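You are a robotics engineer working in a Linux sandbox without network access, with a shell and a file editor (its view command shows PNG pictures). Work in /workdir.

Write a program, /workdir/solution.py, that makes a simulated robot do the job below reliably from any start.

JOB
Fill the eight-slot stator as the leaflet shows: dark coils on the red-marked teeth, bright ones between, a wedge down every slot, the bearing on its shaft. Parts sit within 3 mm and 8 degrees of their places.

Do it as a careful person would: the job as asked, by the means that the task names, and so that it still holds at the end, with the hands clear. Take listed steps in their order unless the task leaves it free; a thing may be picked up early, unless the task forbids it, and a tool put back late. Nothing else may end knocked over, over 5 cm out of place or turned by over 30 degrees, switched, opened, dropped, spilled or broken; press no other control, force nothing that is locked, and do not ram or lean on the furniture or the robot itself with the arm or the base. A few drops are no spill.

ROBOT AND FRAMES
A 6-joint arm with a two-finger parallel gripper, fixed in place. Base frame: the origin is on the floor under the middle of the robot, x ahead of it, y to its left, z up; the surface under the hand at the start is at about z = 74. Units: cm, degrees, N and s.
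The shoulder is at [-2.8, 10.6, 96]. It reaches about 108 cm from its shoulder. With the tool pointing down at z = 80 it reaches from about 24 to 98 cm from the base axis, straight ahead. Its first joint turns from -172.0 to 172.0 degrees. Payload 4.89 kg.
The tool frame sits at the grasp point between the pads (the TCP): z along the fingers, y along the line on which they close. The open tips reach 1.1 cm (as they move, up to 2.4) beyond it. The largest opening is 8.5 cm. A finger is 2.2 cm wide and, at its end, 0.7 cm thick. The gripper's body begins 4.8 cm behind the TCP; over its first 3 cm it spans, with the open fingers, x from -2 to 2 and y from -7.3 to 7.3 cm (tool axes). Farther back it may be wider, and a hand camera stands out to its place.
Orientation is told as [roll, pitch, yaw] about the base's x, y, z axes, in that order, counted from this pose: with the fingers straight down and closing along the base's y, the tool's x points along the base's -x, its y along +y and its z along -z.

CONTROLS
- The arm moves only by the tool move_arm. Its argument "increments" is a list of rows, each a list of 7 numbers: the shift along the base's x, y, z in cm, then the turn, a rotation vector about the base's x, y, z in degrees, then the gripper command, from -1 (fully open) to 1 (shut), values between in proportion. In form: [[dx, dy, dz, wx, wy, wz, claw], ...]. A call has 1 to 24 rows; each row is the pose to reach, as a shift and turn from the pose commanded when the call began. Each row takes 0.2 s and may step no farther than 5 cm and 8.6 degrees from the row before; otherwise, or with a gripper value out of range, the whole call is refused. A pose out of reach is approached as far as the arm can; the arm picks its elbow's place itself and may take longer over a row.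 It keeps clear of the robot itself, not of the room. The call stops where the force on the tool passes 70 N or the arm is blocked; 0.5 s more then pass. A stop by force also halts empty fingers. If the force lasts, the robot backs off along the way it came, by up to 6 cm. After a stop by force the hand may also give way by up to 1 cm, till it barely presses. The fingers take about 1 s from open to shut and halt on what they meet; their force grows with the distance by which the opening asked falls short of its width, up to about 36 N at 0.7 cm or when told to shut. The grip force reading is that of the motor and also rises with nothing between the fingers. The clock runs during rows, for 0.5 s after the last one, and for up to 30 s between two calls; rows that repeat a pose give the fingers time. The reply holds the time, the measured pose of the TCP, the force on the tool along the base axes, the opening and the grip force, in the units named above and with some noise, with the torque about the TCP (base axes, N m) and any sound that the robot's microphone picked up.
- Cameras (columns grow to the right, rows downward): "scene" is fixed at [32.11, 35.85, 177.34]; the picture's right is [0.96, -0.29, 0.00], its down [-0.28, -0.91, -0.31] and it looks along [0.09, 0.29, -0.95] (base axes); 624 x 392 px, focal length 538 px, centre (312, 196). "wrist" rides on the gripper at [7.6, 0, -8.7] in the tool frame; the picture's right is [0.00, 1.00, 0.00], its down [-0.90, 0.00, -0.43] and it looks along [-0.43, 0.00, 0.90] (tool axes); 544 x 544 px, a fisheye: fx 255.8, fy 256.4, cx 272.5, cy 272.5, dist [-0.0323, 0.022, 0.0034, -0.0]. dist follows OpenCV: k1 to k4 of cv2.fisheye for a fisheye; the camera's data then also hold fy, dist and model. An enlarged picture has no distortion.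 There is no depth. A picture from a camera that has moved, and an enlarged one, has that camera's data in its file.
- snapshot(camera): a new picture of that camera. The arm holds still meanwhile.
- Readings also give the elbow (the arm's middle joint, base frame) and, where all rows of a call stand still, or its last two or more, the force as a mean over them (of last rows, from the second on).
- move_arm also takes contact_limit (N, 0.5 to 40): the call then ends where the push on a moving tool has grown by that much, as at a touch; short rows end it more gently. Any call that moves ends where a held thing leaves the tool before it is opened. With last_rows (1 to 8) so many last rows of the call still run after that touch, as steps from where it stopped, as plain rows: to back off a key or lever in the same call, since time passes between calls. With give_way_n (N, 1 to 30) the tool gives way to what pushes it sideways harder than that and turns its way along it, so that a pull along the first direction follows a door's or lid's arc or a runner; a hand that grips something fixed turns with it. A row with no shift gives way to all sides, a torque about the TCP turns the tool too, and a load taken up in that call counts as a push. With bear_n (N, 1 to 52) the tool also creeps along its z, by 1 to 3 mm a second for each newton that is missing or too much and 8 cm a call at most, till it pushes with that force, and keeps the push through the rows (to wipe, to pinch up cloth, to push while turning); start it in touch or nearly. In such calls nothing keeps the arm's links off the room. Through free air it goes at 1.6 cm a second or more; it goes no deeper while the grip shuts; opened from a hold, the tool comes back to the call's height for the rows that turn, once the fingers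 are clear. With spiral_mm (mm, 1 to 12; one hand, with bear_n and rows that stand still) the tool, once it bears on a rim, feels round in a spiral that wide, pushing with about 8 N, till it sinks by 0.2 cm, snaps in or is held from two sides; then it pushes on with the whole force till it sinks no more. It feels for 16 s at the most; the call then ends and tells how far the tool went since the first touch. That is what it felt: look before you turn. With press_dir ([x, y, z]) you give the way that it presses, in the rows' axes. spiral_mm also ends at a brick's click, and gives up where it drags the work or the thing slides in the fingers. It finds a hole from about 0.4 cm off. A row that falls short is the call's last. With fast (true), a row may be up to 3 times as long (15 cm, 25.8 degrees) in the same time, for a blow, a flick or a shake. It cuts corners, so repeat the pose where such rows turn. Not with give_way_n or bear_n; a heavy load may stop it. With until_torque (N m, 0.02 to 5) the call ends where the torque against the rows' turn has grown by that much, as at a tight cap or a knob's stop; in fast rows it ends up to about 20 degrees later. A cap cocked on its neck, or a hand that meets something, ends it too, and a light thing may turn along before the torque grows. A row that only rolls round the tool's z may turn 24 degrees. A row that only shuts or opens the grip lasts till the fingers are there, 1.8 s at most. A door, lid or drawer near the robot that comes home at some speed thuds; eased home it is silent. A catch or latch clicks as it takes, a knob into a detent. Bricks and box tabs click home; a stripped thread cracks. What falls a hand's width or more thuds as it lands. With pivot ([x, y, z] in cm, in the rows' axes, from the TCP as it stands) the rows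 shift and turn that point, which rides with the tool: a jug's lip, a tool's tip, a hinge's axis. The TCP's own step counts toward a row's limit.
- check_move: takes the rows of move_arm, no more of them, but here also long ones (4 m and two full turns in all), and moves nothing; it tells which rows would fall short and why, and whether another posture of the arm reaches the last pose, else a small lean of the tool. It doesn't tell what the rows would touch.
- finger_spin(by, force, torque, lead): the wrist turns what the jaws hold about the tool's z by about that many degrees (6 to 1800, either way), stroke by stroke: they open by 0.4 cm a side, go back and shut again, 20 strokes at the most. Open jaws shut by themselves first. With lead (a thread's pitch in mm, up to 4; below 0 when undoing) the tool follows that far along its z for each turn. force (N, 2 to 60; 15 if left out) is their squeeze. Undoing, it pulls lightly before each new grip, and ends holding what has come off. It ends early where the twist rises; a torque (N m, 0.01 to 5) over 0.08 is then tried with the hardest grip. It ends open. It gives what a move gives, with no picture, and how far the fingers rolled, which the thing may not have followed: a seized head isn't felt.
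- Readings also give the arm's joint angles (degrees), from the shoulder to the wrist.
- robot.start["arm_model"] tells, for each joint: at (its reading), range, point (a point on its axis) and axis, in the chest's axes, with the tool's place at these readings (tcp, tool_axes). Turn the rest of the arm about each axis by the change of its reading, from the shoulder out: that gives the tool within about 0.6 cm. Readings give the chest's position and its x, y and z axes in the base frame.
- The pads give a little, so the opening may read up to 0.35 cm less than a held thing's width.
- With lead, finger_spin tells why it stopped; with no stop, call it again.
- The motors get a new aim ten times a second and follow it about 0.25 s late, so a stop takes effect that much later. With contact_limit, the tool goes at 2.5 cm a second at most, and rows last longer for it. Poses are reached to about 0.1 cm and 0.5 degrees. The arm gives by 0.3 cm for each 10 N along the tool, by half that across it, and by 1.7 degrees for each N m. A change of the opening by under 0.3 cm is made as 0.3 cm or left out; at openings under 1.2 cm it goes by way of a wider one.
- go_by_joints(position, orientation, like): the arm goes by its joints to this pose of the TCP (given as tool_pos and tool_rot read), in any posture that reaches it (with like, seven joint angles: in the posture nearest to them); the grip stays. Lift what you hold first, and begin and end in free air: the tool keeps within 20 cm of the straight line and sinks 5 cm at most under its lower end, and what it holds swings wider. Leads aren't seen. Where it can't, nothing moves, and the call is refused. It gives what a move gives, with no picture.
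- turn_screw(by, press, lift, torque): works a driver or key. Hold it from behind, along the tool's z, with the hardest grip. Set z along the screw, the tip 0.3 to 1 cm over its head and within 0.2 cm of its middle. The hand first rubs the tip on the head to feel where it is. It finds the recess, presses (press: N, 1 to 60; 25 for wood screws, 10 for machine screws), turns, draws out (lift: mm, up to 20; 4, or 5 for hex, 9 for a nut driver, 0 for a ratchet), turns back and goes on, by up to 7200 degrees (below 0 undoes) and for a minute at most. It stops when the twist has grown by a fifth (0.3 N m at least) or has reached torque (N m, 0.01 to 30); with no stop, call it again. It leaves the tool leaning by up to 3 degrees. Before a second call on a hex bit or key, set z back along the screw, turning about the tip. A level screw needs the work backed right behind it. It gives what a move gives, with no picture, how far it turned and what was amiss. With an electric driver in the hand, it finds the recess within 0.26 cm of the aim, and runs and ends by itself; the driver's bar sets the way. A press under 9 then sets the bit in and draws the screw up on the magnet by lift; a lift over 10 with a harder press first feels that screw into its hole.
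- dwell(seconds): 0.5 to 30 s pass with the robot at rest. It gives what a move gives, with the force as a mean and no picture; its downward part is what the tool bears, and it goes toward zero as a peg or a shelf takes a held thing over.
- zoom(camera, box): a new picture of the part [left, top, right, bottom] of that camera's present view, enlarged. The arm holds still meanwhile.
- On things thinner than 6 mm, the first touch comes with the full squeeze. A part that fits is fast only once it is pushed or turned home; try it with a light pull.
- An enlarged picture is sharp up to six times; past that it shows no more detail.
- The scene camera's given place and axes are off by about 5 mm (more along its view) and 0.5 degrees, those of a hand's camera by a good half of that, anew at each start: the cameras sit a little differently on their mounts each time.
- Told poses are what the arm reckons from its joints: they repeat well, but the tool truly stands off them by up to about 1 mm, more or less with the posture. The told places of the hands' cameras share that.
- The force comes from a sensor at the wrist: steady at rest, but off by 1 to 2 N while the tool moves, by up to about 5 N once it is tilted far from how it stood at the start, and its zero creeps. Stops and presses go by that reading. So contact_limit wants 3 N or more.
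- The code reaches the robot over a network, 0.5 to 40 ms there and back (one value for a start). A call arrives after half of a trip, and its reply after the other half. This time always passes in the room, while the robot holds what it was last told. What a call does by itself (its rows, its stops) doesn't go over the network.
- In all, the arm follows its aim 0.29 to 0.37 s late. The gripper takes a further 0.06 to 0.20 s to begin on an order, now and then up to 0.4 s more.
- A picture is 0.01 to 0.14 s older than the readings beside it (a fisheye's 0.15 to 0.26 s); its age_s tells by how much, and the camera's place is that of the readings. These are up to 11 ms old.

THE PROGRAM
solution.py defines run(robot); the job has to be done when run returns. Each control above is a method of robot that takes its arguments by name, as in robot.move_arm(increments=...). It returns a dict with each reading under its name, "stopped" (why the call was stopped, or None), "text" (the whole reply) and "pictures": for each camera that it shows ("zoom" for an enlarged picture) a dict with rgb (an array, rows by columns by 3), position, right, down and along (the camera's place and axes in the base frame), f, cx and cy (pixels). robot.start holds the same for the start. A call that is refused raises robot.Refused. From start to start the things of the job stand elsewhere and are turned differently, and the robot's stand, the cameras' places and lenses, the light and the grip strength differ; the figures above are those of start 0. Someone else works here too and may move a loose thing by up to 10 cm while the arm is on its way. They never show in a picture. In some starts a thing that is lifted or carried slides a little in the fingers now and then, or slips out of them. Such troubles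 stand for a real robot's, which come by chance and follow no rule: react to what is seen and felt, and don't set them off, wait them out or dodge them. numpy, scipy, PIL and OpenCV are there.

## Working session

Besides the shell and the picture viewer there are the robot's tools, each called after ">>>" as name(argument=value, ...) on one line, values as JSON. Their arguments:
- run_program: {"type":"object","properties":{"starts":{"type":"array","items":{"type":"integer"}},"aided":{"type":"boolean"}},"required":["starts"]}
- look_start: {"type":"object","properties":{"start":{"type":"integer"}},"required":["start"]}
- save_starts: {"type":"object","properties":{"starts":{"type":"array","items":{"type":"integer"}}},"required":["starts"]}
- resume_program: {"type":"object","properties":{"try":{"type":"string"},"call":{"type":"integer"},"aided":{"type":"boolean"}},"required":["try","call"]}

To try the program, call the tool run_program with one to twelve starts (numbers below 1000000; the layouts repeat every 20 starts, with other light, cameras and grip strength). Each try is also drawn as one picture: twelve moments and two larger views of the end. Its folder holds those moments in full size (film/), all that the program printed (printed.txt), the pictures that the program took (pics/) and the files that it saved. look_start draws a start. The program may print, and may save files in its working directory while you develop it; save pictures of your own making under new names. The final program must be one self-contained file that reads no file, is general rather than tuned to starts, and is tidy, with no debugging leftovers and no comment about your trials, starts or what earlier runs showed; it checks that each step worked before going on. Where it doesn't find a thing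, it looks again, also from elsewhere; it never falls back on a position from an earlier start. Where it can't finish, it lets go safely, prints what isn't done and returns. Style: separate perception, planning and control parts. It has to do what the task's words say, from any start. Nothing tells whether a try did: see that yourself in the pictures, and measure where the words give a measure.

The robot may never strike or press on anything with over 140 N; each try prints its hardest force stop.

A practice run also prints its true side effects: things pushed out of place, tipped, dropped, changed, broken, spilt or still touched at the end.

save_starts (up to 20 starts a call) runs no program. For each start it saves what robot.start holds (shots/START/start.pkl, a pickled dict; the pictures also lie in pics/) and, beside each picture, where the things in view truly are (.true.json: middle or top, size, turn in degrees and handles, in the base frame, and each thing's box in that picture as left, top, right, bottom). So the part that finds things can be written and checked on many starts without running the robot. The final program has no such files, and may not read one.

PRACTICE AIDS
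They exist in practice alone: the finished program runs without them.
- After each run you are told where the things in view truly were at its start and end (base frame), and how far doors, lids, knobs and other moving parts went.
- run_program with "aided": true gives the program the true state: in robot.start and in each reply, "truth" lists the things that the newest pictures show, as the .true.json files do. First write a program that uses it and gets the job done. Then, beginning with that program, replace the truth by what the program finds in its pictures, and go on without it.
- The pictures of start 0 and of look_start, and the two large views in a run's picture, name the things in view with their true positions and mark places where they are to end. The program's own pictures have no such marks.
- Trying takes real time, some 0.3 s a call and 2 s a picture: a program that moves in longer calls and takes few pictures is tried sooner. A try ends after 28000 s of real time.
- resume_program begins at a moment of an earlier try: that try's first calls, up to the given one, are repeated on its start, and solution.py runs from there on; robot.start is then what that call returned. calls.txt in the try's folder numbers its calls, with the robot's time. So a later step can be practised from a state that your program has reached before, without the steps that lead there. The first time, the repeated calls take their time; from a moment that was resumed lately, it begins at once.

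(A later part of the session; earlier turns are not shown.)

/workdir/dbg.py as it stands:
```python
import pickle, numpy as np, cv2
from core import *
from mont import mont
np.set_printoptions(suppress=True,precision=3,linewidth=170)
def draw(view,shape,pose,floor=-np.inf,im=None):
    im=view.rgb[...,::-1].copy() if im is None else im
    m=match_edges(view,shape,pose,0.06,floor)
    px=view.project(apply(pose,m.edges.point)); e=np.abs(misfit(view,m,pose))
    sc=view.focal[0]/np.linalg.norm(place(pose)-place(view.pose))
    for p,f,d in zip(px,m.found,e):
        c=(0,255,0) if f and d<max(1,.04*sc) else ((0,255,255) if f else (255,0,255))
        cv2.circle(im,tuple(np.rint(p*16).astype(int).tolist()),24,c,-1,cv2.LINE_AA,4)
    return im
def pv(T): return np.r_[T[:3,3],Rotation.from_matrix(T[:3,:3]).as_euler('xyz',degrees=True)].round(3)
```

```bash
cd /workdir && ls && ls hook.py resume.json 2>&1; wc -l src/*.py; cat lg.py
```

```text
a.out
an1.py
an2.py
an3.py
an4.py
b.out
bak
build.sh
core.py
dbg.py
devlib.py
e1.py
e2.py
e3.py
e4.py
e5.py
ed.py
ev.py
final.py
final.sh
geo.py
hook_drop.py
hook_inject.py
inject.json
kit.py
lg.py
lint.py
main.py
mont.py
pics
r3.sh
rep.py
rep2.py
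replay.py
runs
shots
solution.py
src
start0
survey.py
t1.py
t10.py
t11.py
t12.py
t13.py
t14.py
t15.py
t16.py
t17.py
t18.py
t19.py
t2.py
t20.py
t21.py
t22.py
t23.py
t24.py
t25.py
t26.py
t27.old
t27.out
t27.py
t28.py
t29.py
t3.py
t30.py
t31.py
t32.py
t33.py
t34.py
t35.py
t36.py
t37.py
t38.py
t39.py
t4.py
t40.py
t41.py
t42.py
t43.py
t44.py
t45.py
t46.py
t47.py
t5.py
t6.py
t7.py
t8.py
t9.py
wedge_att.pkl
x_ready.npy
x_stator.npy
ls: cannot access 'hook.py': No such file or directory
ls: cannot access 'resume.json': No such file or directory
   136 src/a_head.py
   177 src/b_shapes.py
   222 src/c_vision.py
   312 src/d_finding.py
   575 src/e_planning.py
   108 src/f_control.py
   604 src/g_job.py
    56 src/z_dev.py
  2190 total
import pickle,sys,json,glob,os
from dbg import *
def folder(run): return run if os.path.isdir(run) else 'runs/'+run
def load(run): 
    d=folder(run); return d,pickle.load(open(d+'/log.pkl','rb'))
_t={}
def tape(d):
    d=folder(d)
    if d not in _t: _t[d]=pickle.load(open(d+'/tape.pkl','rb'))
    return _t[d]
def picture(d,n):
    p=list(tape(d)[n][2]['pictures'].values())[-1]; return {**p,'rgb':cv2.imdecode(p['rgb'],1)}
def view(d,L,n):
    v=View.of(picture(d,n)); s=tape(d)[0][2]; st=View.of(s['pictures']['wrist'])
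    e=[e for e in L if e['tag']=='stator'][-1]; mount=e.get('mount',inverse(frame(*s['tool_pos'],*s['tool_rot']))@st.pose)
    v.pose=shifted(v.pose,-e.get('bias',0*UP)); v.hand=v.pose@inverse(mount); v.pose=v.pose@e['offset']; return v
def sheet(run,first,last,out='pics/a.png',size=256,cols=6):
    ims=[]
    for n,(name,a,r) in enumerate(tape(run)):
        if first<=n<=last and r.get('pictures'):
            im=cv2.resize(picture(run,n)['rgb'][...,::-1],(size,size),interpolation=cv2.INTER_AREA); cv2.putText(im,str(n),(3,16),0,0.55,(0,255,0),2); ims.append(im)
    mont(ims,out,min(cols,len(ims)))
def calls(run,first,last):
    for n,(name,a,r) in enumerate(tape(run)):
        if first<=n<=last:
            if 'tool_pos' in r and name=='move_arm': print(n,len(a['increments']),np.round(a['increments'][-1],2).tolist(),'->',r['tool_pos'],r['tool_rot'],'F',r.get('mean force',r['contact_force']),'g',r['finger_gap'],(r['stopped'] or '')[:60],r.get('sound') or '')
            else: print(n,name)
```

```bash
cd /workdir && cat src/a_head.py src/b_shapes.py src/c_vision.py
```

```text
"""Fills the eight-slot stator: dark coils, bright coils, wedges, then the bearing.

Lengths are in cm, angles in degrees, forces in N. Poses are 4x4 matrices in the base frame.
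The hand's frame has its origin at the TCP, y along the closing line and z from the finger
tips towards the wrist; the hand camera stands on its -x side.
"""
import functools
import itertools
from collections import namedtuple

import cv2
import numpy as np
from scipy.ndimage import map_coordinates
from scipy.optimize import least_squares
from scipy.spatial.transform import Rotation

# ======================================================================================
# Dimensions of the kit and of the hand
# ======================================================================================

TABLE_Z = 74.0
STATOR_HEIGHT = 9.3         # top of the teeth over the table
JIG_FOOT = (5.0, 5.0, 2.5)  # half width, half depth and height of the stator's stand
TRAY_FLOOR = 1.2            # foot of a part in its tray over the table
TRAY_TOP = 2.2
LEAFLET_HEIGHT = 28.0
LEAFLET_LEAN = 13.0

# The bench stands in a corner. Seen from the robot, the walls are this far from the stator.
BACK_WALL = 38.0
RIGHT_WALL = 55.0
WINDOW_SILL = 5.0           # juts out from the right wall, on the robot's side
KIT_HALF_WIDTH = 40.0       # beyond that, clutter may lie on the bench

HUB_RADIUS = 3.4
LINER_END = 5.24
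LINER_HALF_WIDTH = 0.82
TOOTH_TIP = 6.28
TOOTH_HEIGHT = 2.1
GROOVE_RADIUS = 5.43
SHAFT_TOP = 5.2
SHAFT_SHOULDER = 1.2

COIL_HALF = np.array([0.79, 1.315, 2.16])   # along the window's axis, across it, upright
COIL_WINDOW = np.array([0.86, 1.165])
WEDGE_HALF = np.array([1.9, 0.145, 1.6])    # width, thickness, height
WEDGE_HEAD = 1.1
WEDGE_BODY_HALF_WIDTH = 1.69
WEDGE_CHAMFER = 0.3
BEARING_HALF = np.array([1.75, 1.75, 0.55])

MAX_GAP = 8.5
PAD_HALF_WIDTH = 1.1
WRIST_RADIUS = 5.6
LINK_RADIUS = 7.5

UP = np.array([0.0, 0.0, 1.0])


# ======================================================================================
# Geometry
# ======================================================================================

def frame(x=0.0, y=0.0, z=0.0, roll=0.0, pitch=0.0, yaw=0.0):
    pose = np.eye(4)
    pose[:3, :3] = Rotation.from_euler('xyz', [roll, pitch, yaw], degrees=True).as_matrix()
    pose[:3, 3] = x, y, z
    return pose


def twist(step):
    """The pose for a shift and a rotation vector."""
    pose = np.eye(4)
    pose[:3, :3] = Rotation.from_rotvec(step[3:], degrees=True).as_matrix()
    pose[:3, 3] = step[:3]
    return pose


def untwist(pose):
    return np.r_[pose[:3, 3], Rotation.from_matrix(pose[:3, :3]).as_rotvec(degrees=True)]


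def inverse(pose):
    return np.linalg.inv(pose)


def apply(pose, points):
    return np.asarray(points, float) @ pose[:3, :3].T + pose[:3, 3]


def place(pose):
    return pose[:3, 3]


def shifted(pose, by):
    """The pose moved along the base's axes."""
    return frame(*by) @ pose


def blend(start, end, share):
    """The pose that share of the straight, shortest way from one pose to another."""
    return start @ twist(share * untwist(inverse(start) @ end))


def separation(a, b):
    """The distance and the angle between two poses."""
    step = untwist(inverse(a) @ b)
    return np.linalg.norm(step[:3]), np.linalg.norm(step[3:])


def between(start, end, step, turn):
    """Poses on the straight way to `end`, at most `step` cm and `turn` degrees apart."""
    distance, angle = separation(start, end)
    count = max(1, int(np.ceil(max(distance / step, angle / turn))))
    return [blend(start, end, (k + 1) / count) for k in range(count)]


def heading(vector):
    return np.degrees(np.arctan2(vector[1], vector[0]))


def wrap(angle):
    return (angle + 180.0) % 360.0 - 180.0


def unit(vectors):
    return vectors / (np.linalg.norm(vectors, axis=-1, keepdims=True) + 1e-12)


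def tilt(pose):
    return np.degrees(np.arccos(np.clip(pose[2, 2], -1, 1)))


def level_distance(a, b):
    return np.linalg.norm((np.asarray(a) - b)[..., :2], axis=-1)


# ======================================================================================
# Perception: what the things look like
# ======================================================================================

# Each edge is looked for in a mix of log R, G and B that is higher on its inner side.
COPPER, WHITE, RED, RED_TAPE, BAMBOO, SEAL, CREASE = range(7)
CHANNELS = np.array([[0.7, 0.0, -0.7], [0.0, 0.0, 0.7], [0.8, -0.8, 0.0], [1.2, -0.4, 0.0],
                     [-0.4, 1.8, -0.4], [-0.33, -0.33, -0.33], [0.7, 0.7, 0.7]], np.float32)

Edges = namedtuple('Edges', 'point tangent outward channel')


def select(edges, keep):
    return Edges(*(field[keep] for field in edges))


def join(parts):
    return Edges(*(np.concatenate(fields) for fields in zip(*parts)))


def along_outline(corners, spacing):
    """Evenly spaced points and tangents on a closed polygon."""
    sides = np.roll(corners, -1, axis=0) - corners
    lengths = np.linalg.norm(sides, axis=1)
    ends = np.cumsum(lengths)
    at = np.arange(spacing / 2, ends[-1], spacing)
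    side = np.searchsorted(ends, at)
    share = 1 - (ends[side] - at) / lengths[side]
    return corners[side] + share[:, None] * sides[side], unit(sides[side])


class Shape:
    """A thing's edges: the outlines of its convex solids and the marks on its faces."""

    def __init__(self, spacing, inset=0.0, thin=False):
        self.spacing, self.inset, self.thin = spacing, inset, thin
        self.solids = []
        self.marks = []
        self.facing = np.zeros((0, 4))

    def add_solid(self, points, channel):
        self.solids.append((np.array(points, float), channel))

    def add_mark(self, points, tangents, outward, channel, normal, min_facing=0.25):
        """A mark shows where the cosine between its normal and the sight line is enough."""
        count = len(points)
        tangents, outward = (np.broadcast_to(v, (count, 3)) for v in (tangents, outward))
        self.marks.append(Edges(points, tangents, outward, np.full(count, channel)))
        self.facing = np.vstack([self.facing, np.tile([*normal, min_facing], (count, 1))])

    def add_line(self, start, end, outward, channel, normal, count=None, min_facing=0.25):
        start, end = np.array(start, float), np.array(end, float)
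        count = count or max(2, round(np.linalg.norm(end - start) / self.spacing))
        points = start + np.outer((np.arange(count) + 0.5) / count, end - start)
        self.add_mark(points, unit(end - start), outward, channel, normal, min_facing)

    def add_circle(self, centre, radius, channel, inner_side=1, normal=UP):
        turn = np.linspace(0, 2 * np.pi, max(12, round(6.3 * radius / self.spacing)), False)
        radial = np.c_[np.cos(turn), np.sin(turn), 0 * turn]
        self.add_mark(centre + radius * radial, np.cross(UP, radial), inner_side * radial,
                      channel, normal)

    def add_patch(self, pose, x0, x1, half_width, channel):
        """A rectangle that faces up."""
        def line(a, b, outward):
            a, b = np.array(a), np.array(b)
            ends = apply(pose, [a + 0.1 * (b - a), b - 0.1 * (b - a)])
            self.add_line(*ends, pose[:3, :3] @ outward, channel, UP)
        for x, side in ((x0, -1), (x1, 1)):
            line((x, -half_width, 0), (x, half_width, 0), (side, 0, 0))
            line((x0, side * half_width, 0), (x1, side * half_width, 0), (0, side, 0))

    def edges(self, eye):
        """The edges that show from a point given in the thing's frame."""
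        found = []
        if self.marks:
            marks = join(self.marks)
            facing = (unit(eye - marks.point) * self.facing[:, :3]).sum(1)
            found.append(select(marks, facing > self.facing[:, 3]))
        sight = -unit(eye)
        right = unit(np.cross(sight, [0.31, 0.57, 0.76]))
        axes = np.array([right, np.cross(sight, right), sight])

        def flatten(points):
            seen = (points - eye) @ axes.T
            return (100 * seen[:, :2] / seen[:, 2:]).astype(np.float32)

        solids = self.solids
        if self.thin and abs(sight[1]) > 0.75:
            # Seen face on, a thin thing's rim is in shadow and its near face is the outline.
            solids = [(solid[solid[:, 1] * eye[1] > 0], channel) for solid, channel in solids]
        hulls = [solid[cv2.convexHull(flatten(solid), returnPoints=False).ravel()]
                 for solid, _ in solids]
        for hull, (solid, channel) in zip(hulls, solids):
            points, tangents = along_outline(hull, self.spacing)
            outward = unit(np.cross(tangents, points - eye))
            outward *= np.sign((outward * (points - solid.mean(0))).sum(1))[:, None]
            keep = np.ones(len(points), bool)
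            for other in (flatten(h) for h in hulls if h is not hull):
                keep &= [cv2.pointPolygonTest(other, tuple(p.tolist()), False) < 0
                         for p in flatten(points + 0.03 * outward)]
            found.append(select(Edges(points, tangents, outward,
                                      np.full(len(points), channel)), keep))
        return join(found)


def mirrored(points):
    """The points with all their mirror images in x and y."""
    return [np.multiply(p, (sx, sy, 1)) for p in points for sx in (-1, 1) for sy in (-1, 1)]


def stator_shape(liners=True, red_marks=True):
    """Origin on the axis, level with the top of the teeth; x along a red-marked tooth."""
    shape = Shape(0.3)
    for tooth in range(8):
        pose = frame(yaw=45 * tooth)
        if liners:
            shape.add_patch(pose, HUB_RADIUS, LINER_END, LINER_HALF_WIDTH, WHITE)
        if red_marks and tooth % 2 == 0:
            shape.add_patch(pose, 5.902, 6.215, 0.606, RED)
            shape.add_circle(apply(pose, (2.744, 0, 0)), 0.476, RED)
    return shape


def coil_shape(tape):
    """Origin in the middle of the window, x along the window's axis."""
    shape = Shape(0.15, inset=0.2)
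    half, corner, fillet = COIL_HALF, 0.68, 0.27
    quarter = np.radians(np.linspace(0, 90, 7))
    body = []
    for a, b, side in itertools.product(quarter, quarter, (-1, 1)):
        radius = corner - fillet + fillet * np.cos(b)
        body.append((half[0] - fillet + fillet * np.sin(b), half[1] - corner + radius * np.cos(a),
                     side * (half[2] - corner + radius * np.sin(a))))
    shape.add_solid(mirrored(body), COPPER)
    face, top = half[0] + 0.01, half[2] + 0.04
    wide, high = COIL_WINDOW
    for end, side in itertools.product((-1, 1), repeat=2):
        shape.add_line((-0.45, 0.2 * side, top * end), (0.45, 0.2 * side, top * end),
                       (0, side, 0), tape, (0, 0, end))
        shape.add_line(*[(face * side, y, half[2] * end) for y in (-0.16, 0.16)],
                       (side, 0, 0), tape, (0.6 * -side, 0, 0.8 * end), 5, 0.75)
        shape.add_line((face * side, -0.16, high * end), (face * side, 0.16, high * end),
                       (0, 0, -end), tape, (side, 0, 0), 5)
        for edge in (-1, 1):
            ends = [(face * side, 0.235 * edge, z * end) for z in (1.3, 1.75)]
            shape.add_line(*ends, (0, edge, 0), tape, (side, 0, 0))
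            # The window is bounded by the near or the far rim of each wall.
            ends = [(0.67 * side * edge, wide * end, z) for z in (-0.8, 0.8)]
            shape.add_line(*ends, (0, -end, 0), COPPER, (0.93 * side, 0.37 * end * edge, 0),
                           min_facing=0.9)
    return shape


def wedge_shape():
    """Origin in the middle of the wedge, y across its thickness, the broad head up."""
    shape = Shape(0.1, inset=0.14, thin=True)
    width, thick, top = WEDGE_HALF
    body, shoulder = WEDGE_BODY_HALF_WIDTH, top - WEDGE_HEAD
    shape.add_solid(mirrored([(width, thick, top), (width, thick, shoulder)]), BAMBOO)
    shape.add_solid(mirrored([(body, thick, shoulder), (body, thick, WEDGE_CHAMFER - top),
                              (body - WEDGE_CHAMFER, thick, -top)]), BAMBOO)
    for side in (-1, 1):
        shape.add_line((width * side, -0.09, top), (width * side, 0.09, top), (side, 0, 0),
                       CREASE, (side, 0, 0), 3)
    return shape


def bearing_shape():
    """Origin in the middle of the bearing; its mark is the dark seal between the steel rings."""
    shape = Shape(0.2, inset=0.2)
    top = BEARING_HALF[2] * UP
    shape.add_circle(top, 1.46, SEAL)
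    shape.add_circle(top, 1.06, SEAL, inner_side=-1)
    return shape


# ======================================================================================
# Perception: pictures, searching and fitting
# ======================================================================================

Fit = namedtuple('Fit', 'pose support')
Match = namedtuple('Match', 'edges pixel normal found')


class View:
    """A picture with the pose and lens of its camera (x right, y down, z along the sight)."""

    def __init__(self, rgb, pose, focal, centre, distortion=None):
        self.rgb, self.pose = rgb, pose
        self.focal, self.centre, self.distortion = np.array(focal), np.array(centre), distortion
        self.hand = None

    @classmethod
    def of(cls, picture):
        pose = np.eye(4)
        axes = np.column_stack([picture[key] for key in ('right', 'down', 'along')])
        pose[:3, :3] = Rotation.from_matrix(axes).as_matrix()
        pose[:3, 3] = picture['position']
        return cls(picture['rgb'], pose, (picture['f'], picture.get('fy', picture['f'])),
                   (picture['cx'], picture['cy']),
                   picture['dist'] if picture.get('model') == 'fisheye' else None)

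    def project(self, points, pose=None):
        pose = self.pose if pose is None else pose
        seen = (np.asarray(points, float) - place(pose)) @ pose[:3, :3]
        flat, depth = seen[..., :2], seen[..., 2:]
        if self.distortion is None:
            return self.centre + self.focal * flat / np.maximum(depth, 1e-3)
        angle = np.arctan2(np.linalg.norm(flat, axis=-1, keepdims=True), depth)
        bent = angle * (1 + sum(k * angle ** (2 * i + 2) for i, k in enumerate(self.distortion)))
        return self.centre + self.focal * bent * unit(flat)

    def shows(self, pixels, margin=0):
        size = np.array(self.rgb.shape[1::-1])
        return ((pixels >= margin) & (pixels <= size - 1 - margin)).all(-1)

    def colours(self, pixels):
        rows_columns = [pixels[..., 1], pixels[..., 0]]
        return np.stack([map_coordinates(self.rgb[..., c], rows_columns, np.float32, 1, 'nearest')
                         for c in range(3)], -1)

    def plan(self, centre, half, scale):
        """The picture redrawn as seen straight down, at `scale` pixels a cm at centre's height."""
        middle = round(half * scale)
        steps = np.arange(-middle, middle + 1) / scale
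        x, y = np.meshgrid(steps, -steps)
        pixels = self.project(np.dstack([x, y, 0 * x]) + centre).astype(np.float32)
        eye = place(self.pose)
        excess = self.focal[0] / np.linalg.norm(eye - centre) / scale
        source = cv2.GaussianBlur(self.rgb, (0, 0), 0.4 * excess) if excess > 1.5 else self.rgb
        rgb = cv2.remap(source, pixels, None, cv2.INTER_LINEAR)
        offset = (eye - centre)[:2] * (scale, -scale)
        return View(rgb, frame(*eye, roll=180), [scale * (eye[2] - centre[2])] * 2, middle + offset)

    def ground(self, pixels, z):
        """The points at height z that the pixels of an undistorted picture show."""
        flat = (np.asarray(pixels) - self.centre) / self.focal
        rays = np.concatenate([flat, np.ones_like(flat[..., :1])], -1) @ self.pose[:3, :3].T
        return place(self.pose) + rays * (z - self.pose[2, 3]) / rays[..., 2:]


def log_colour(rgb):
    return np.log(rgb.astype(np.float32) + 10)


def visible_edges(view, shape, pose, floor):
    """A thing's edges above the height `floor`, with their pixels and outward normals."""
    edges = shape.edges(apply(inverse(pose), place(view.pose)))
    edges = select(edges, apply(pose, edges.point)[:, 2] > floor)
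    pixel, ahead, out = (view.project(apply(pose, edges.point + 0.01 * step))
                         for step in (0, edges.tangent, edges.outward))
    normal = unit((ahead - pixel)[:, ::-1] * (1, -1))
    normal *= np.sign((normal * (out - pixel)).sum(1))[:, None]
    return edges, pixel, normal


def direction_weights(normal):
    """Weights that keep one long straight edge from outvoting the short ones across it."""
    alike = (normal @ normal.T) ** 8
    weights = alike.sum(1) ** -0.7
    return weights / max(weights.sum(), 1e-9)


def match_edges(view, shape, pose, reach, floor):
    """Looks for each edge within `reach` cm across its expected place."""
    edges, pixel, normal = visible_edges(view, shape, pose, floor)
    scale = view.focal[0] / np.linalg.norm(place(pose) - place(view.pose))
    span = max(reach * scale, 2.0) + 2.5
    inside = view.shows(pixel, span)
    edges, pixel, normal = select(edges, inside), pixel[inside], normal[inside]
    steps = np.arange(-round(2 * span), round(2 * span) + 1) / 2
    line = pixel[:, None] + steps[:, None] * normal[:, None]
    sideways = normal[:, None, ::-1] * (1, -1)
    profile = sum(view.colours(line + k * sideways) for k in (-1.5, 0, 1.5)) / 3
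    level = np.einsum('nsc,nc->ns', log_colour(profile), CHANNELS[edges.channel])
    drop = level[:, :-6] - level[:, 6:]
    drop = np.where(edges.channel[:, None] == CREASE, np.abs(drop), drop)
    steps, rows = steps[3:-3], np.arange(len(pixel))
    peak = (drop * (1 - 0.4 * (steps / span) ** 2)).argmax(1)
    found = (drop[rows, peak] > 0.1) & (peak > 0) & (peak < len(steps) - 1)
    change = np.linalg.norm(profile[:, 2:-4] - profile[:, 4:-2], axis=2)
    change *= np.abs(steps - steps[peak, None]) <= 2
    change = np.maximum(change - 0.5 * change.max(1, keepdims=True), 0)
    offset = (change @ steps) / (change.sum(1) + 1e-9)
    return Match(edges, pixel + offset[:, None] * normal, normal, found)


def misfit(view, match, pose, camera=None):
    """How many pixels each edge lies off the place where it was found."""
    pixel = view.project(apply(pose, match.edges.point), camera)
    return ((pixel - match.pixel) * match.normal).sum(1)


def support(view, shape, pose, floor=-np.inf, tolerance=0.04):
    """The share of a thing's edges that the picture bears out."""
    match = match_edges(view, shape, pose, 1.5 * tolerance, floor)
    if len(match.found) < 12:
        return 0.0
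    scale = view.focal[0] / np.linalg.norm(place(pose) - place(view.pose))
    close = np.abs(misfit(view, match, pose)) < max(tolerance * scale, 1.0)
    return float(direction_weights(match.normal) @ (match.found & close))


def tint(view, shape, pose, channel, floor=-np.inf):
    """The logarithms of red over green and of green over blue just inside some edges."""
    edges, _, _ = visible_edges(view, shape, pose, floor)
    edges = select(edges, edges.channel == channel)
    inside = view.project(apply(pose, edges.point - shape.inset * edges.outward))
    if not len(inside):
        return np.full(2, np.nan)
    return np.median(-np.diff(log_colour(view.colours(inside))), axis=0)


def fit(views, shape, guess, spread, floor=-np.inf, reaches=(0.3, 0.2, 0.12, 0.06, 0.04)):
    """Refines a pose; `spread` tells how far it may be off along and about its own axes."""
    spread = np.array(spread, float)
    step = np.zeros(6)
    probes = np.diag([1e-3, 1e-3, 1e-3, 1e-2, 1e-2, 1e-2])
    for reach in reaches:
        matches = [match_edges(view, shape, guess @ twist(step), reach, floor) for view in views]
        if sum(match.found.sum() for match in matches) < 8:
            return Fit(guess, 0.0)
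        shares = np.concatenate([direction_weights(m.normal) * m.found for m in matches])
        width = np.concatenate([
            np.full(len(m.found), max(0.6, 0.25 * reach * view.focal[0]
                                      / np.linalg.norm(place(guess) - place(view.pose))))
            for view, m in zip(views, matches)])

        def errors(at):
            pose = guess @ twist(at)
            return np.concatenate([misfit(v, m, pose) for v, m in zip(views, matches)])

        error = errors(step)
        slope = np.column_stack([(errors(step + p) - error) / p.max() for p in probes]) * spread
        scaled = start = step / spread
        for _ in range(6):
            left = error + slope @ (scaled - start)
            weighted = slope.T * (30 * shares / (width ** 2 + left ** 2))
            stiffness = weighted @ slope + np.eye(6)
            scaled = scaled - np.linalg.solve(stiffness, weighted @ left + scaled)
        step = scaled * spread
    pose = guess @ twist(step)
    if len(views) == 1:
        return Fit(pose, support(views[0], shape, pose, floor))
    # The arm stands up to a millimetre off its told pose, so each view gets that much slack.
    slack = (0.04, 0.04, 0.04, 0.2, 0.2, 0.2)
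    return Fit(pose, np.mean([fit([v], shape, pose, slack, floor, (0.1, 0.05))[1] for v in views]))


def edge_responses(rgb, channel):
    """For each of 16 directions, how clearly the channel falls that way near each pixel."""
    level = cv2.GaussianBlur(log_colour(rgb) @ CHANNELS[channel], (0, 0), 0.7)
    gx, gy = (cv2.Sobel(level, -1, dx, 1 - dx) / 8 for dx in (1, 0))
    known = cv2.erode(rgb.max(2), np.ones((5, 5), np.uint8)) > 0
    responses = []
    for turn in np.arange(16) * np.pi / 8:
        c, s = np.float32(np.cos(turn)), np.float32(np.sin(turn))
        fall = -(c * gx + s * gy) - 1.2 * np.abs(c * gy - s * gx)
        response = np.clip(fall / 0.08, 0, 1) * known
        responses.append(0.5 * response + 0.5 * cv2.dilate(response, np.ones((3, 3), np.uint8)))
    return responses


def spot(view, shape, attitudes, centre, half, scale, floor=-np.inf, least=0.4, apart=1.5):
    """Searches a level square for a thing in any of the attitudes; the best places come first."""
    border = round(7 * scale)
    plan = view.plan(centre, half + 7, scale)
    size = plan.rgb.shape[0] - 2 * border
    tile = round(9 * scale) if shape.solids else size
    best = np.zeros((size, size), np.float32)
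    which = np.zeros((size, size), int)
    responses = {}
    for top, left in itertools.product(range(0, size, tile), repeat=2):
        area = np.s_[top:top + tile, left:left + tile]
        rows, columns = best[area].shape
        if not plan.rgb[border:, border:][area].any():
            continue
        middle = np.array([left + columns / 2, top + rows / 2]) + border
        for index, attitude in enumerate(attitudes):
            pose = shifted(attitude, plan.ground(middle, centre[2]))
            edges, pixel, normal = visible_edges(plan, shape, pose, floor)
            corner = np.rint(np.clip(pixel - middle, -border, border)).astype(int) + border
            way = np.rint(np.arctan2(normal[:, 1], normal[:, 0]) * 8 / np.pi).astype(int) % 16
            score = np.zeros((rows, columns), np.float32)
            for (x, y), channel, k, weight in zip(corner + (left, top), edges.channel, way,
                                                  direction_weights(normal)):
                if channel not in responses:
                    responses[channel] = edge_responses(plan.rgb, channel)
                score += np.float32(weight) * responses[channel][k][y:y + rows, x:x + columns]
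            which[area][score > best[area]] = index
            np.maximum(best[area], score, out=best[area])
    window = np.ones((2 * round(apart * scale) + 1,) * 2, np.uint8)
    peaks = np.argwhere((best >= cv2.dilate(best, window)) & (best > least))
    found = [Fit(shifted(attitudes[which[y, x]], plan.ground((x + border, y + border), centre[2])),
                 float(best[y, x])) for y, x in peaks]
    return sorted(found, key=lambda f: -f.support)
```

```bash
cd /workdir && cat src/d_finding.py src/f_control.py src/z_dev.py
```

```text
# ======================================================================================
# Perception: the stator and the parts
# ======================================================================================

# A stance is a way to lie: the direction in the part that points up, the turn after which it
# looks the same, and how far it may be tilted from that. A kind's plain `rests` are listed from
# the handiest on, `jams` are how it sticks askew in a pocket and `leans` are all other stances.
# `alike` are its symmetries, and `sure` is the support that proves it is there.
Stance = namedtuple('Stance', 'up period play')
Kind = namedtuple('Kind', 'name shape half tints rests jams leans alike sure')
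Part = namedtuple('Part', 'kind pose support')


def leaning_stances(wanted, count=80):
    """Stances spread evenly over the wanted upward directions."""
    z = 1 - (2 * np.arange(count) + 1) / count
    around = np.arange(count) * np.pi * (3 - np.sqrt(5))
    ups = np.c_[np.sqrt(1 - z * z) * np.cos(around), np.sqrt(1 - z * z) * np.sin(around), z]
    return [Stance(up, 360, 12.0) for up in ups if wanted(*up)]


def coil_kind(name, tape, tints):
    return Kind(name, coil_shape(tape), COIL_HALF, tints,
                [Stance(up, 180, 0.3) for up in np.eye(3)[[2, 0, 1]]], [],
                leaning_stances(lambda x, y, z: x > -0.1 and z > -0.1),
                [frame(roll=roll, yaw=yaw) for roll in (0, 180) for yaw in (0, 180)], 0.55)


# Tints: for a kind of edge, the ranges of log(red / green) and log(green / blue) inside it.
DARK_COIL = coil_kind('dark coil', RED_TAPE,
                      {COPPER: ((0.45, 1.6), (-0.1, 1.0)), RED_TAPE: ((0.65, 2.0), (-0.4, 0.6))})
BRIGHT_COIL = coil_kind('bright coil', WHITE,
                        {COPPER: ((0.25, 0.85), (0.3, 1.3)), WHITE: ((-0.2, 0.4), (-0.2, 0.5))})
WEDGE = Kind('wedge', wedge_shape(), WEDGE_HALF, {BAMBOO: ((-0.1, 0.35), (0.15, 0.8))},
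             [Stance(UP, 180, 0.3), Stance((1, 0, 0.117), 360, 0.3), Stance((0, 1, 0), 360, 0.3),
              Stance((0, 1e-6, -1), 180, 0.3)], [Stance((0.4, 0, 0.92), 360, 6.0)],
             leaning_stances(lambda x, y, z: y > -0.1), [frame(yaw=0), frame(yaw=180)], 0.68)
BEARING = Kind('bearing', bearing_shape(), BEARING_HALF, {SEAL: ((-0.3, 0.3), (-0.3, 0.3))},
               [Stance(UP, 1, 4.0)], [Stance((0, 0.3, 1), 360, 8.0)],
               [Stance((0, side, 1), 360, 12.0) for side in (0.8, 1.7)],
               [frame(yaw=yaw) for yaw in range(0, 360, 45)], 0.55)
COILS = (DARK_COIL, BRIGHT_COIL)
KINDS = (*COILS, WEDGE, BEARING)
STATOR = stator_shape()
LINERS = stator_shape(red_marks=False)
RED_MARKS = stator_shape(liners=False)


def best_of(fits):
    return max(fits, key=lambda found: found.support, default=None)


def spot_stator(views):
    """The stator's rough pose from wide pictures, or None."""
    attitudes = [frame(yaw=yaw) for yaw in range(0, 45, 5)]
    centre = np.array([50.0, 30.0, TABLE_Z + STATOR_HEIGHT])
    return best_of(found for view in views
                   for found in spot(view, LINERS, attitudes, centre, 65, 4, least=0.5, apart=8))


def fit_stator(view, near):
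    """The stator's pose in one close picture, with x along a red tooth, or None."""
    attitudes = [frame(yaw=yaw) for yaw in range(0, 90, 3)]
    rough = best_of(spot(view, STATOR, attitudes, near, 3.5, 8, least=0.3))
    if rough is None:
        return None
    found = best_of(fit([view], STATOR, rough.pose @ frame(yaw=yaw), (1, 1, 1, 2, 2, 3),
                        reaches=(0.5, 0.3, 0.2, 0.1, 0.05)) for yaw in (0, 45))
    return found if found.support > 0.5 else None


def refit_stator(view, last, within):
    """The stator's pose from its red marks, at most `within` cm from the last one, or None."""
    attitudes = [frame(yaw=heading(last[:, 0]) + turn) for turn in range(-42, 45, 3)]
    rough = best_of(spot(view, RED_MARKS, attitudes, place(last), within, 8, least=0.3))
    found = rough and fit([view], RED_MARKS, rough.pose, (0.5, 0.5, 1e-3, 1e-3, 1e-3, 3.0))
    note('refit', off=found and inverse(last) @ found.pose, s=found and found.support)
    return found.pose if found and found.support > 0.35 else None


def follow_stator(view, last):
    """The stator's pose, close to the last one, from those marks that show past the hand."""
    return fit([view], STATOR, last, (0.2, 0.2, 1e-3, 1e-3, 1e-3, 1.5),
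               reaches=(0.25, 0.15, 0.08, 0.05))


def calibrate(views, fits):
    """The stator's pose and the camera's offset on its mount that agree with all the views."""
    matches = [match_edges(view, STATOR, found.pose, 0.06, -np.inf)
               for view, found in zip(views, fits)]

    def errors(values):
        stator, offset = fits[0].pose @ twist(values[:6]), twist(values[6:])
        slant = np.degrees(stator[2, :2]) / 0.05
        misfits = []
        for view, found, match in zip(views, fits, matches):
            quarters = round(heading((inverse(stator) @ found.pose)[:, 0]) / 90)
            pose = stator @ frame(yaw=90 * quarters)
            misfits.append(misfit(view, match, pose, view.pose @ offset)[match.found])
        return np.concatenate([*misfits, slant, values[6:]])

    values = least_squares(errors, np.zeros(12)).x
    solved = least_squares(errors, values, loss='soft_l1', f_scale=0.7)
    stator = fits[0].pose @ twist(solved.x[:6])
    level = frame(*place(stator), yaw=heading(stator[:, 0]))
    return level, twist(solved.x[6:]), float(np.median(np.abs(solved.fun)))


def find_leaflet(view, middle):
    """The foot of the leaflet near a point on the table: its frame, x away, and half its width."""
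    scale = 2
    plan = view.plan(middle, 36, scale)
    red, _, blue = np.moveaxis(log_colour(plan.rgb), 2, 0)
    points = plan.ground(np.dstack(np.meshgrid(*map(np.arange, blue.shape))), middle[2]) - middle
    usual = np.median(blue[np.linalg.norm(points, axis=2) < 17])
    pale = (blue > usual + 0.5) & (red - blue < 0.33) & (np.linalg.norm(points, axis=2) > 11)
    pale = cv2.morphologyEx(pale.astype(np.uint8), cv2.MORPH_CLOSE, np.ones((3, 3), np.uint8))
    count, labels, stats, _ = cv2.connectedComponentsWithStats(pale)
    areas = stats[1:, cv2.CC_STAT_AREA] / scale ** 2
    if count < 2 or areas.max() < 40:
        return None
    points = points[labels == 1 + areas.argmax()]
    foot = max((frame(yaw=yaw) for yaw in range(0, 360, 2)),
               key=lambda turn: (points @ turn[:3, 0]).min())
    away, along, _ = (points @ foot[:3, :3]).T
    return (shifted(foot, middle) @ frame(away.min(), (along.max() + along.min()) / 2),
            np.ptp(along) / 2 + 2)


def attitude_of(stance):
    attitude = np.eye(4)
    attitude[:3, :3] = Rotation.align_vectors([UP], [stance.up])[0].as_matrix()
    return attitude


def half_height(kind, pose):
    up = np.abs(pose[2, :3])
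    if kind is BEARING:
        up = np.array([np.hypot(*up[:2]), 0.0, up[2]])
    return up @ kind.half


def foot_of(part):
    return place(part.pose) - half_height(part.kind, part.pose) * UP


def pocket_top(kind, pose):
    """Up to where a part may be hidden in a tray."""
    height = half_height(kind, pose)
    return pose[2, 3] - height + TRAY_TOP - TRAY_FLOOR if height > 1.5 else -np.inf


def lies_flat(part):
    return part.kind is WEDGE and abs(part.pose[2, 1]) > 0.985


def find_parts(views, kind, stances, foot, half, scale, least):
    """The parts resting near `foot` on which two views agree; the surest come first."""
    parts, shape = [], kind.shape
    for stance in stances:
        attitude = attitude_of(stance)
        middle = foot + half_height(kind, attitude) * UP
        floor = pocket_top(kind, shifted(attitude, middle))
        spread = np.r_[0.5, 0.5, 0.5, np.maximum(8 * np.abs(attitude[2, :3]), stance.play)]
        attitudes = [frame(yaw=yaw) @ attitude for yaw in range(0, stance.period, 10)]
        hints = spot(views[0], shape, attitudes, middle, half, scale, floor)
        for hint in hints[:max(1, round(0.6 * half))]:
            if half > 5:
                closer = spot(views[0], shape, attitudes, place(hint.pose), 0.8, 16, floor, 0)
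                hint = best_of(closer) or hint
            sight = place(views[0].pose) - place(hint.pose)
            guess = max((shifted(hint.pose, sight / sight[2] * rise)
                         for rise in np.arange(-1.6, 1.9, 0.2)),
                        key=lambda at: support(views[1], shape, at, pocket_top(kind, at), 0.12))
            hidden = pocket_top(kind, guess)
            found = fit(views, shape, guess, spread, hidden)
            if (found.support >= least and found.pose[2, 3] > guess[2, 3] - 0.6
                    and tints_suit(views[0], kind, found.pose, hidden)):
                parts.append(Part(kind, *found))
    return distinct(parts)


def tints_suit(view, kind, pose, floor=-np.inf):
    return all(low <= value <= high for channel, ranges in kind.tints.items()
               for value, (low, high) in zip(tint(view, kind.shape, pose, channel, floor), ranges))


def apart(thing, others, distance=2.0):
    return all(np.linalg.norm(place(thing.pose) - place(other.pose)) > distance for other in others)


def distinct(parts):
    """The parts without those that are only weaker readings of another."""
    kept = []
    for part in sorted(parts, key=lambda p: -p.support):
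        if apart(part, kept):
            kept.append(part)
    return kept


def measure_part(views, hint, wanted):
    """The wanted part near a hint from two close views, lying plainly, askew or leaning."""
    def best_in(stances, scale, least):
        return best_of(filter(wanted, find_parts(views, kind, stances, foot, 2.0, scale, least)))

    def better(best, other, margin):
        if other is None or best is None:
            return best or other
        both_flat = lies_flat(best) and lies_flat(other)
        return other if other.support > best.support + margin and not both_flat else best

    kind, foot = hint.kind, foot_of(hint)
    best = best_in(kind.rests + kind.jams, 16, 0.4)
    if best:
        floor = pocket_top(kind, best.pose)
        askew = fit(views, kind.shape, best.pose, (0.4, 0.4, 0.4, 6.0, 6.0, 6.0), floor)
        best = better(best, Part(kind, *askew), 0.06)
    if best is None or best.support < kind.sure + 0.18:
        best = better(best, best_in(kind.leans, 12, 0.5), 0.08)
    return best


def measure_hold(view, kind, hold):
    """How a part sits in the fingers, and whether it has slid or swung between them."""
    def refine(guess, slide, swing):
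        axes = np.abs(guess[:3, :3].T)
        spread = np.r_[axes @ (slide, 0.05, slide), axes @ (0.5, swing, 0.5)]
        return fit([view], kind.shape, view.hand @ guess, spread, reaches=(0.2, 0.12, 0.06, 0.04))

    sight = unit(place(hold) - place(inverse(view.hand) @ view.pose))
    across = np.cross(sight, (0, 1, 0))
    unmoved = shifted(hold, -place(hold))
    trials = [frame(*(place(hold) + side * across + depth * sight), pitch=swing) @ unmoved
              for side in np.arange(-1.4, 1.5, 0.2) for depth in (-0.4, 0.3, 1.0)
              for swing in range(-28, 29, 7)]
    trials.sort(key=lambda trial: -support(view, kind.shape, view.hand @ trial, tolerance=0.1))
    kept = refine(hold, 0.06, 4.0 if kind is BEARING else 1.5)
    moved = best_of(refine(trial, 0.4, 6.0) for trial in trials[:4])
    slid = moved.support > max(kept.support + 0.12, 0.4)
    # One view of a thin part hints that it has slid, but does not tell how it sits now.
    best = moved if slid and not kind.shape.thin else kept
    note('holdfit', kept=Fit(inverse(view.hand) @ kept.pose, kept.support), moved=Fit(inverse(view.hand) @ moved.pose, moved.support))
    return (inverse(view.hand) @ best.pose if best.support > 0.3 else hold), slid


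def measure_seating(views, seat):
    """How far the part on a seat stands out from it, or None if no such part is there."""
    kind = seat.kind
    if kind is WEDGE:
        floor, spread, farthest, sag = 0.55, (0.25, 0.1, 0.3, 2.0, 2.0, 2.0), 2.2, 0.0
    elif kind is BEARING:
        floor, spread, farthest, sag = -1.0, (0.06, 0.06, 0.3, 1.0, 1.0, 3.0), 4.1, 0.0
    else:
        floor, spread, farthest, sag = 1.1, (0.3, 0.05, 0.05, 1.5, 1.5, 3.0), 2.1, 0.1
    floor += seat.pose[2, 3]
    guesses = [shifted(seat.pose, out * seat.way - sag * UP) for out in np.arange(0, farthest, 0.4)]
    best = best_of(fit(views, kind.shape, guess, spread, floor) for guess in guesses)
    if kind is WEDGE and best.support < 0.85:
        cocked = best_of(fit(views, kind.shape, guess @ frame(slide, pitch=pitch),
                             (0.4, 0.15, 0.3, 3.0, 6.0, 3.0), floor)
                         for guess in guesses[2:] for pitch in (-18, 18) for slide in (-0.3, 0.3))
        best = cocked if cocked.support > best.support + 0.1 else best
    note('seating', seat=seat.name, kind=kind.name, at=seat.pose, off=inverse(seat.pose) @ best.pose, s=best.support)
    if best.support < kind.sure - 0.1 or not tints_suit(views[0], kind, best.pose, floor):
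        return None
    corners = mirrored([kind.half * (1, 0.8, 1)]) if kind.half is COIL_HALF else [0 * UP]
    seen, home = ((apply(pose, corners) @ seat.way).max() for pose in (best.pose, seat.pose))
    return seen - home


class Eyes:
    """Takes pictures and keeps the hand camera's calibration."""

    def __init__(self, robot, hand):
        self.robot, self.hand = robot, hand
        self.first = [View.of(picture) for picture in robot.start['pictures'].values()]
        self.lens = View.of(robot.start['pictures']['wrist'])
        self.mount = inverse(hand.pose) @ self.lens.pose
        self.offset, self.bias = np.eye(4), np.zeros(3)
        self.readings = []

    def own(self, picture):
        view = View.of(picture)
        self.readings.append((self.hand.pose, place(view.pose) - place(self.hand.pose)))
        told = shifted(view.pose, -self.bias)
        view.hand, view.pose = told @ inverse(self.mount), told @ self.offset
        return view

    def align(self):
        """Finds by how much the camera's told places stand off the hand's told poses."""
        terms = np.vstack([np.c_[hand[:3, :3], np.eye(3, 2)] for hand, _ in self.readings])
        told = np.concatenate([camera for _, camera in self.readings])
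        solved = np.linalg.lstsq(terms, told, rcond=None)[0]
        self.mount[:3, 3], self.bias[:2] = solved[:3], solved[3:]

    def wide(self):
        return self.own(self.robot.snapshot(camera='wrist')['pictures']['wrist'])

    def scene(self):
        return View.of(self.robot.snapshot(camera='scene')['pictures']['scene'])

    def close(self, point, radius):
        """An enlarged picture of the surroundings of a point."""
        camera = self.hand.pose @ self.mount @ self.offset
        middle = self.lens.project(point, camera)
        half = self.lens.focal[0] * np.arctan2(radius, np.linalg.norm(point - place(camera)))
        size = self.lens.rgb.shape[0]
        middle = np.clip(middle, half, size - half)
        box = [int(round(edge)) for edge in np.r_[middle - half, middle + half]]
        return self.own(self.robot.zoom(camera='wrist', box=box)['pictures']['zoom'])


# ======================================================================================
# Control
# ======================================================================================

class Slipped(Exception):
    """The part has left the fingers."""


class Hand:
    """Moves the gripper to absolute poses and keeps its latest readings."""

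    FAST, SLOW = 4.5, 0.7       # cm a row
    TURN = 8.0                  # degrees a row
    ROWS = 21
    SIDE_STIFFNESS = 70.0       # N a cm

    def __init__(self, robot):
        self.robot = robot
        self.read(robot.start)
        self.aim = self.pose
        self.opening = self.gap
        self.held_width = None

    def read(self, reply):
        self.pose = frame(*reply['tool_pos'], *reply['tool_rot'])
        self.force = np.array(reply.get('mean force', reply['contact_force']))
        self.gap = reply['finger_gap']

    def row(self, pose):
        shift, turn = place(pose) - place(self.aim), untwist(pose @ inverse(self.aim))[3:]
        claw = np.clip(1 - 2 * self.opening / MAX_GAP, -1, 1)
        return [float(value) for value in (*shift, *turn, claw)]

    def move(self, *poses, step=FAST, rest=0, **limits):
        """Goes through the poses; False if something stopped it."""
        path = [self.aim]
        for pose in poses:
            path += between(path[-1], pose, step, self.TURN)
        for first in range(1, len(path), self.ROWS):
            batch = path[first:first + self.ROWS]
            if first + self.ROWS >= len(path):
                batch += batch[-1:] * rest
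            reply = self.robot.move_arm(increments=[self.row(pose) for pose in batch], **limits)
            self.read(reply)
            stopped = reply['stopped'] or ('short' if 'out of reach' in reply['text'] else '')
            self.aim = self.aim_after(stopped, batch[-1])
            if self.held_width and ('left the tool' in stopped or not self.spans(self.held_width)):
                self.held_width = None
                raise Slipped
            if stopped:
                return False
        return True

    def reach(self, *poses, step=FAST):
        """Comes to rest in free air; later moves make up for what it then stands off the aim."""
        arrived = self.move(*poses, step=step, rest=2)
        self.aim = self.pose
        return arrived

    def aim_after(self, stopped, end):
        """The pose that the robot takes as commanded after a call."""
        if not stopped:
            return end
        if "row's line" not in stopped:
            return self.pose
        line = place(end) - place(self.aim)
        return blend(self.aim, end, (place(self.pose) - place(self.aim)) @ line / (line @ line))

    def shift(self, by, **options):
        return self.move(shifted(self.aim, by), **options)

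    def feel(self, pose, step):
        """Goes slowly towards a pose until it touches something; how many cm were left."""
        self.move(pose, step=step, contact_limit=4.0)
        return separation(self.aim, pose)[0]

    def press(self, pose, limit, step=0.22):
        """Steps towards a pose, yielding sideways; True if it met a push of `limit` newtons."""
        way = unit(place(pose) - place(self.aim))
        unloaded, aside = self.force, np.zeros(3)
        for stop in between(self.aim, pose, step, self.TURN):
            self.move(shifted(stop, aside))
            push = self.force - unloaded
            against = -push @ way
            side = push + against * way
            if against > limit or np.linalg.norm(side) > 12.0:
                note('press', against=against, aside=np.linalg.norm(aside), left=(place(pose) - place(self.pose)) @ way)
                return True
            if np.linalg.norm(side) > 2.0:
                aside += unit(side) * min(0.1, np.linalg.norm(side) / self.SIDE_STIFFNESS)
        note('press', against=against, aside=np.linalg.norm(aside), left=(place(pose) - place(self.pose)) @ way)
        return False

    def spans(self, width):
        return max(0.12, width - 0.55) < self.gap < width + 0.35

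    def open(self, gap):
        self.opening, self.held_width = gap, None
        self.move(self.aim, rest=1)

    def grip(self, width):
        """Shuts the fingers; True if they hold something of that width."""
        self.opening = 0.0
        self.move(self.aim, rest=2)
        self.held_width = width if self.spans(width) else None
        return self.held_width is not None


# ---------------- development footer ----------------
import pickle, time, traceback, json, glob, os
LOG = []; TAPE = []
STATE = {'calls': 0, 'reply': None, 'truth': None, 'pics': [], 'n': 0}
def pv(T): return np.r_[T[:3,3],Rotation.from_matrix(T[:3,:3]).as_euler('xyz',degrees=True)].round(2).tolist()
def plain(v):
    if isinstance(v,(tuple,list)): return [plain(x) for x in v]
    return v
def note(tag, **kw):
    kw = {k: plain(v) for k, v in kw.items()}
    r = STATE['reply'] or {}
    LOG.append(dict(tag=tag, call=STATE['calls'], pics=STATE['pics'], truth=STATE['truth'], reply={k:v for k,v in r.items() if k not in ('pictures','truth','text')}, **kw))
    STATE['pics'] = []
def packed(r):
    r = dict(r)
    if r.get('pictures'): r['pictures'] = {k: {**p, 'rgb': cv2.imencode('.png', np.ascontiguousarray(p['rgb']))[1]} for k, p in r['pictures'].items()}
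    return r
def unpacked(r):
    r = dict(r)
    if r.get('pictures'): r['pictures'] = {k: {**p, 'rgb': cv2.imdecode(p['rgb'], 1)} for k, p in r['pictures'].items()}
    return r
class Spy:
    def __init__(s, robot, tape=None, upto=0):
        s._r = robot; s.tape = tape; s.upto = upto; s.Refused = robot.Refused; s.warned = False
        s.start = unpacked(tape[0][2]) if tape else robot.start
        STATE['truth'] = s.start.get('truth'); TAPE.append(('start', None, packed(s.start)))
    def __getattr__(s, name):
        def g(**kw):
            k = STATE['calls'] + 1
            if k <= s.upto:
                n, a, r = s.tape[k]; r = unpacked(r)
                same = n == name and a.keys() == kw.keys() and all(np.shape(a[x]) == np.shape(kw[x]) and (a[x] == kw[x] if isinstance(a[x], str) else np.allclose(a[x], kw[x], atol=0.05)) for x in a)
                if not same and not s.warned: s.warned = True; print('tape differs at call', k, name, n)
            else:
                r = getattr(s._r, name)(**kw)
            STATE['calls'] = k; TAPE.append((name, kw, packed(r)))
            if r.get('truth') is not None: STATE['truth'] = r['truth']
            if r.get('pictures'): STATE['pics'].append(k)
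            if 'tool_pos' in r:
                STATE['reply'] = r
                if r['stopped'] or r.get('sound') or 'leant' in r['text']: note('event', stopped=r['stopped'], text=r['text'])
            return r
        return g
_run = run
def run(robot):
    t = time.time(); tape, upto = None, 0
    if os.path.exists('/workdir/resume.json') and robot.start['time_s'] > 0:
        c = json.load(open('/workdir/resume.json')); tape, upto = pickle.load(open(f"/workdir/runs/{c['try']}/tape.pkl", 'rb')), c['call']
    if os.path.exists('/workdir/hook.py'): exec(open('/workdir/hook.py').read(), globals())
    try: _run(Spy(robot, tape, upto))
    except Exception: print(traceback.format_exc()[-900:])
    note('end')
    pickle.dump(LOG, open('log.pkl', 'wb')); pickle.dump(TAPE, open('tape.pkl', 'wb'))
    print('real', round(time.time() - t), [(e['call'], e['tag']) for e in LOG if e['tag'] in ('gone','lost','astray') or 'leant' in e.get('text','') or e.get('slid')][:10])
```

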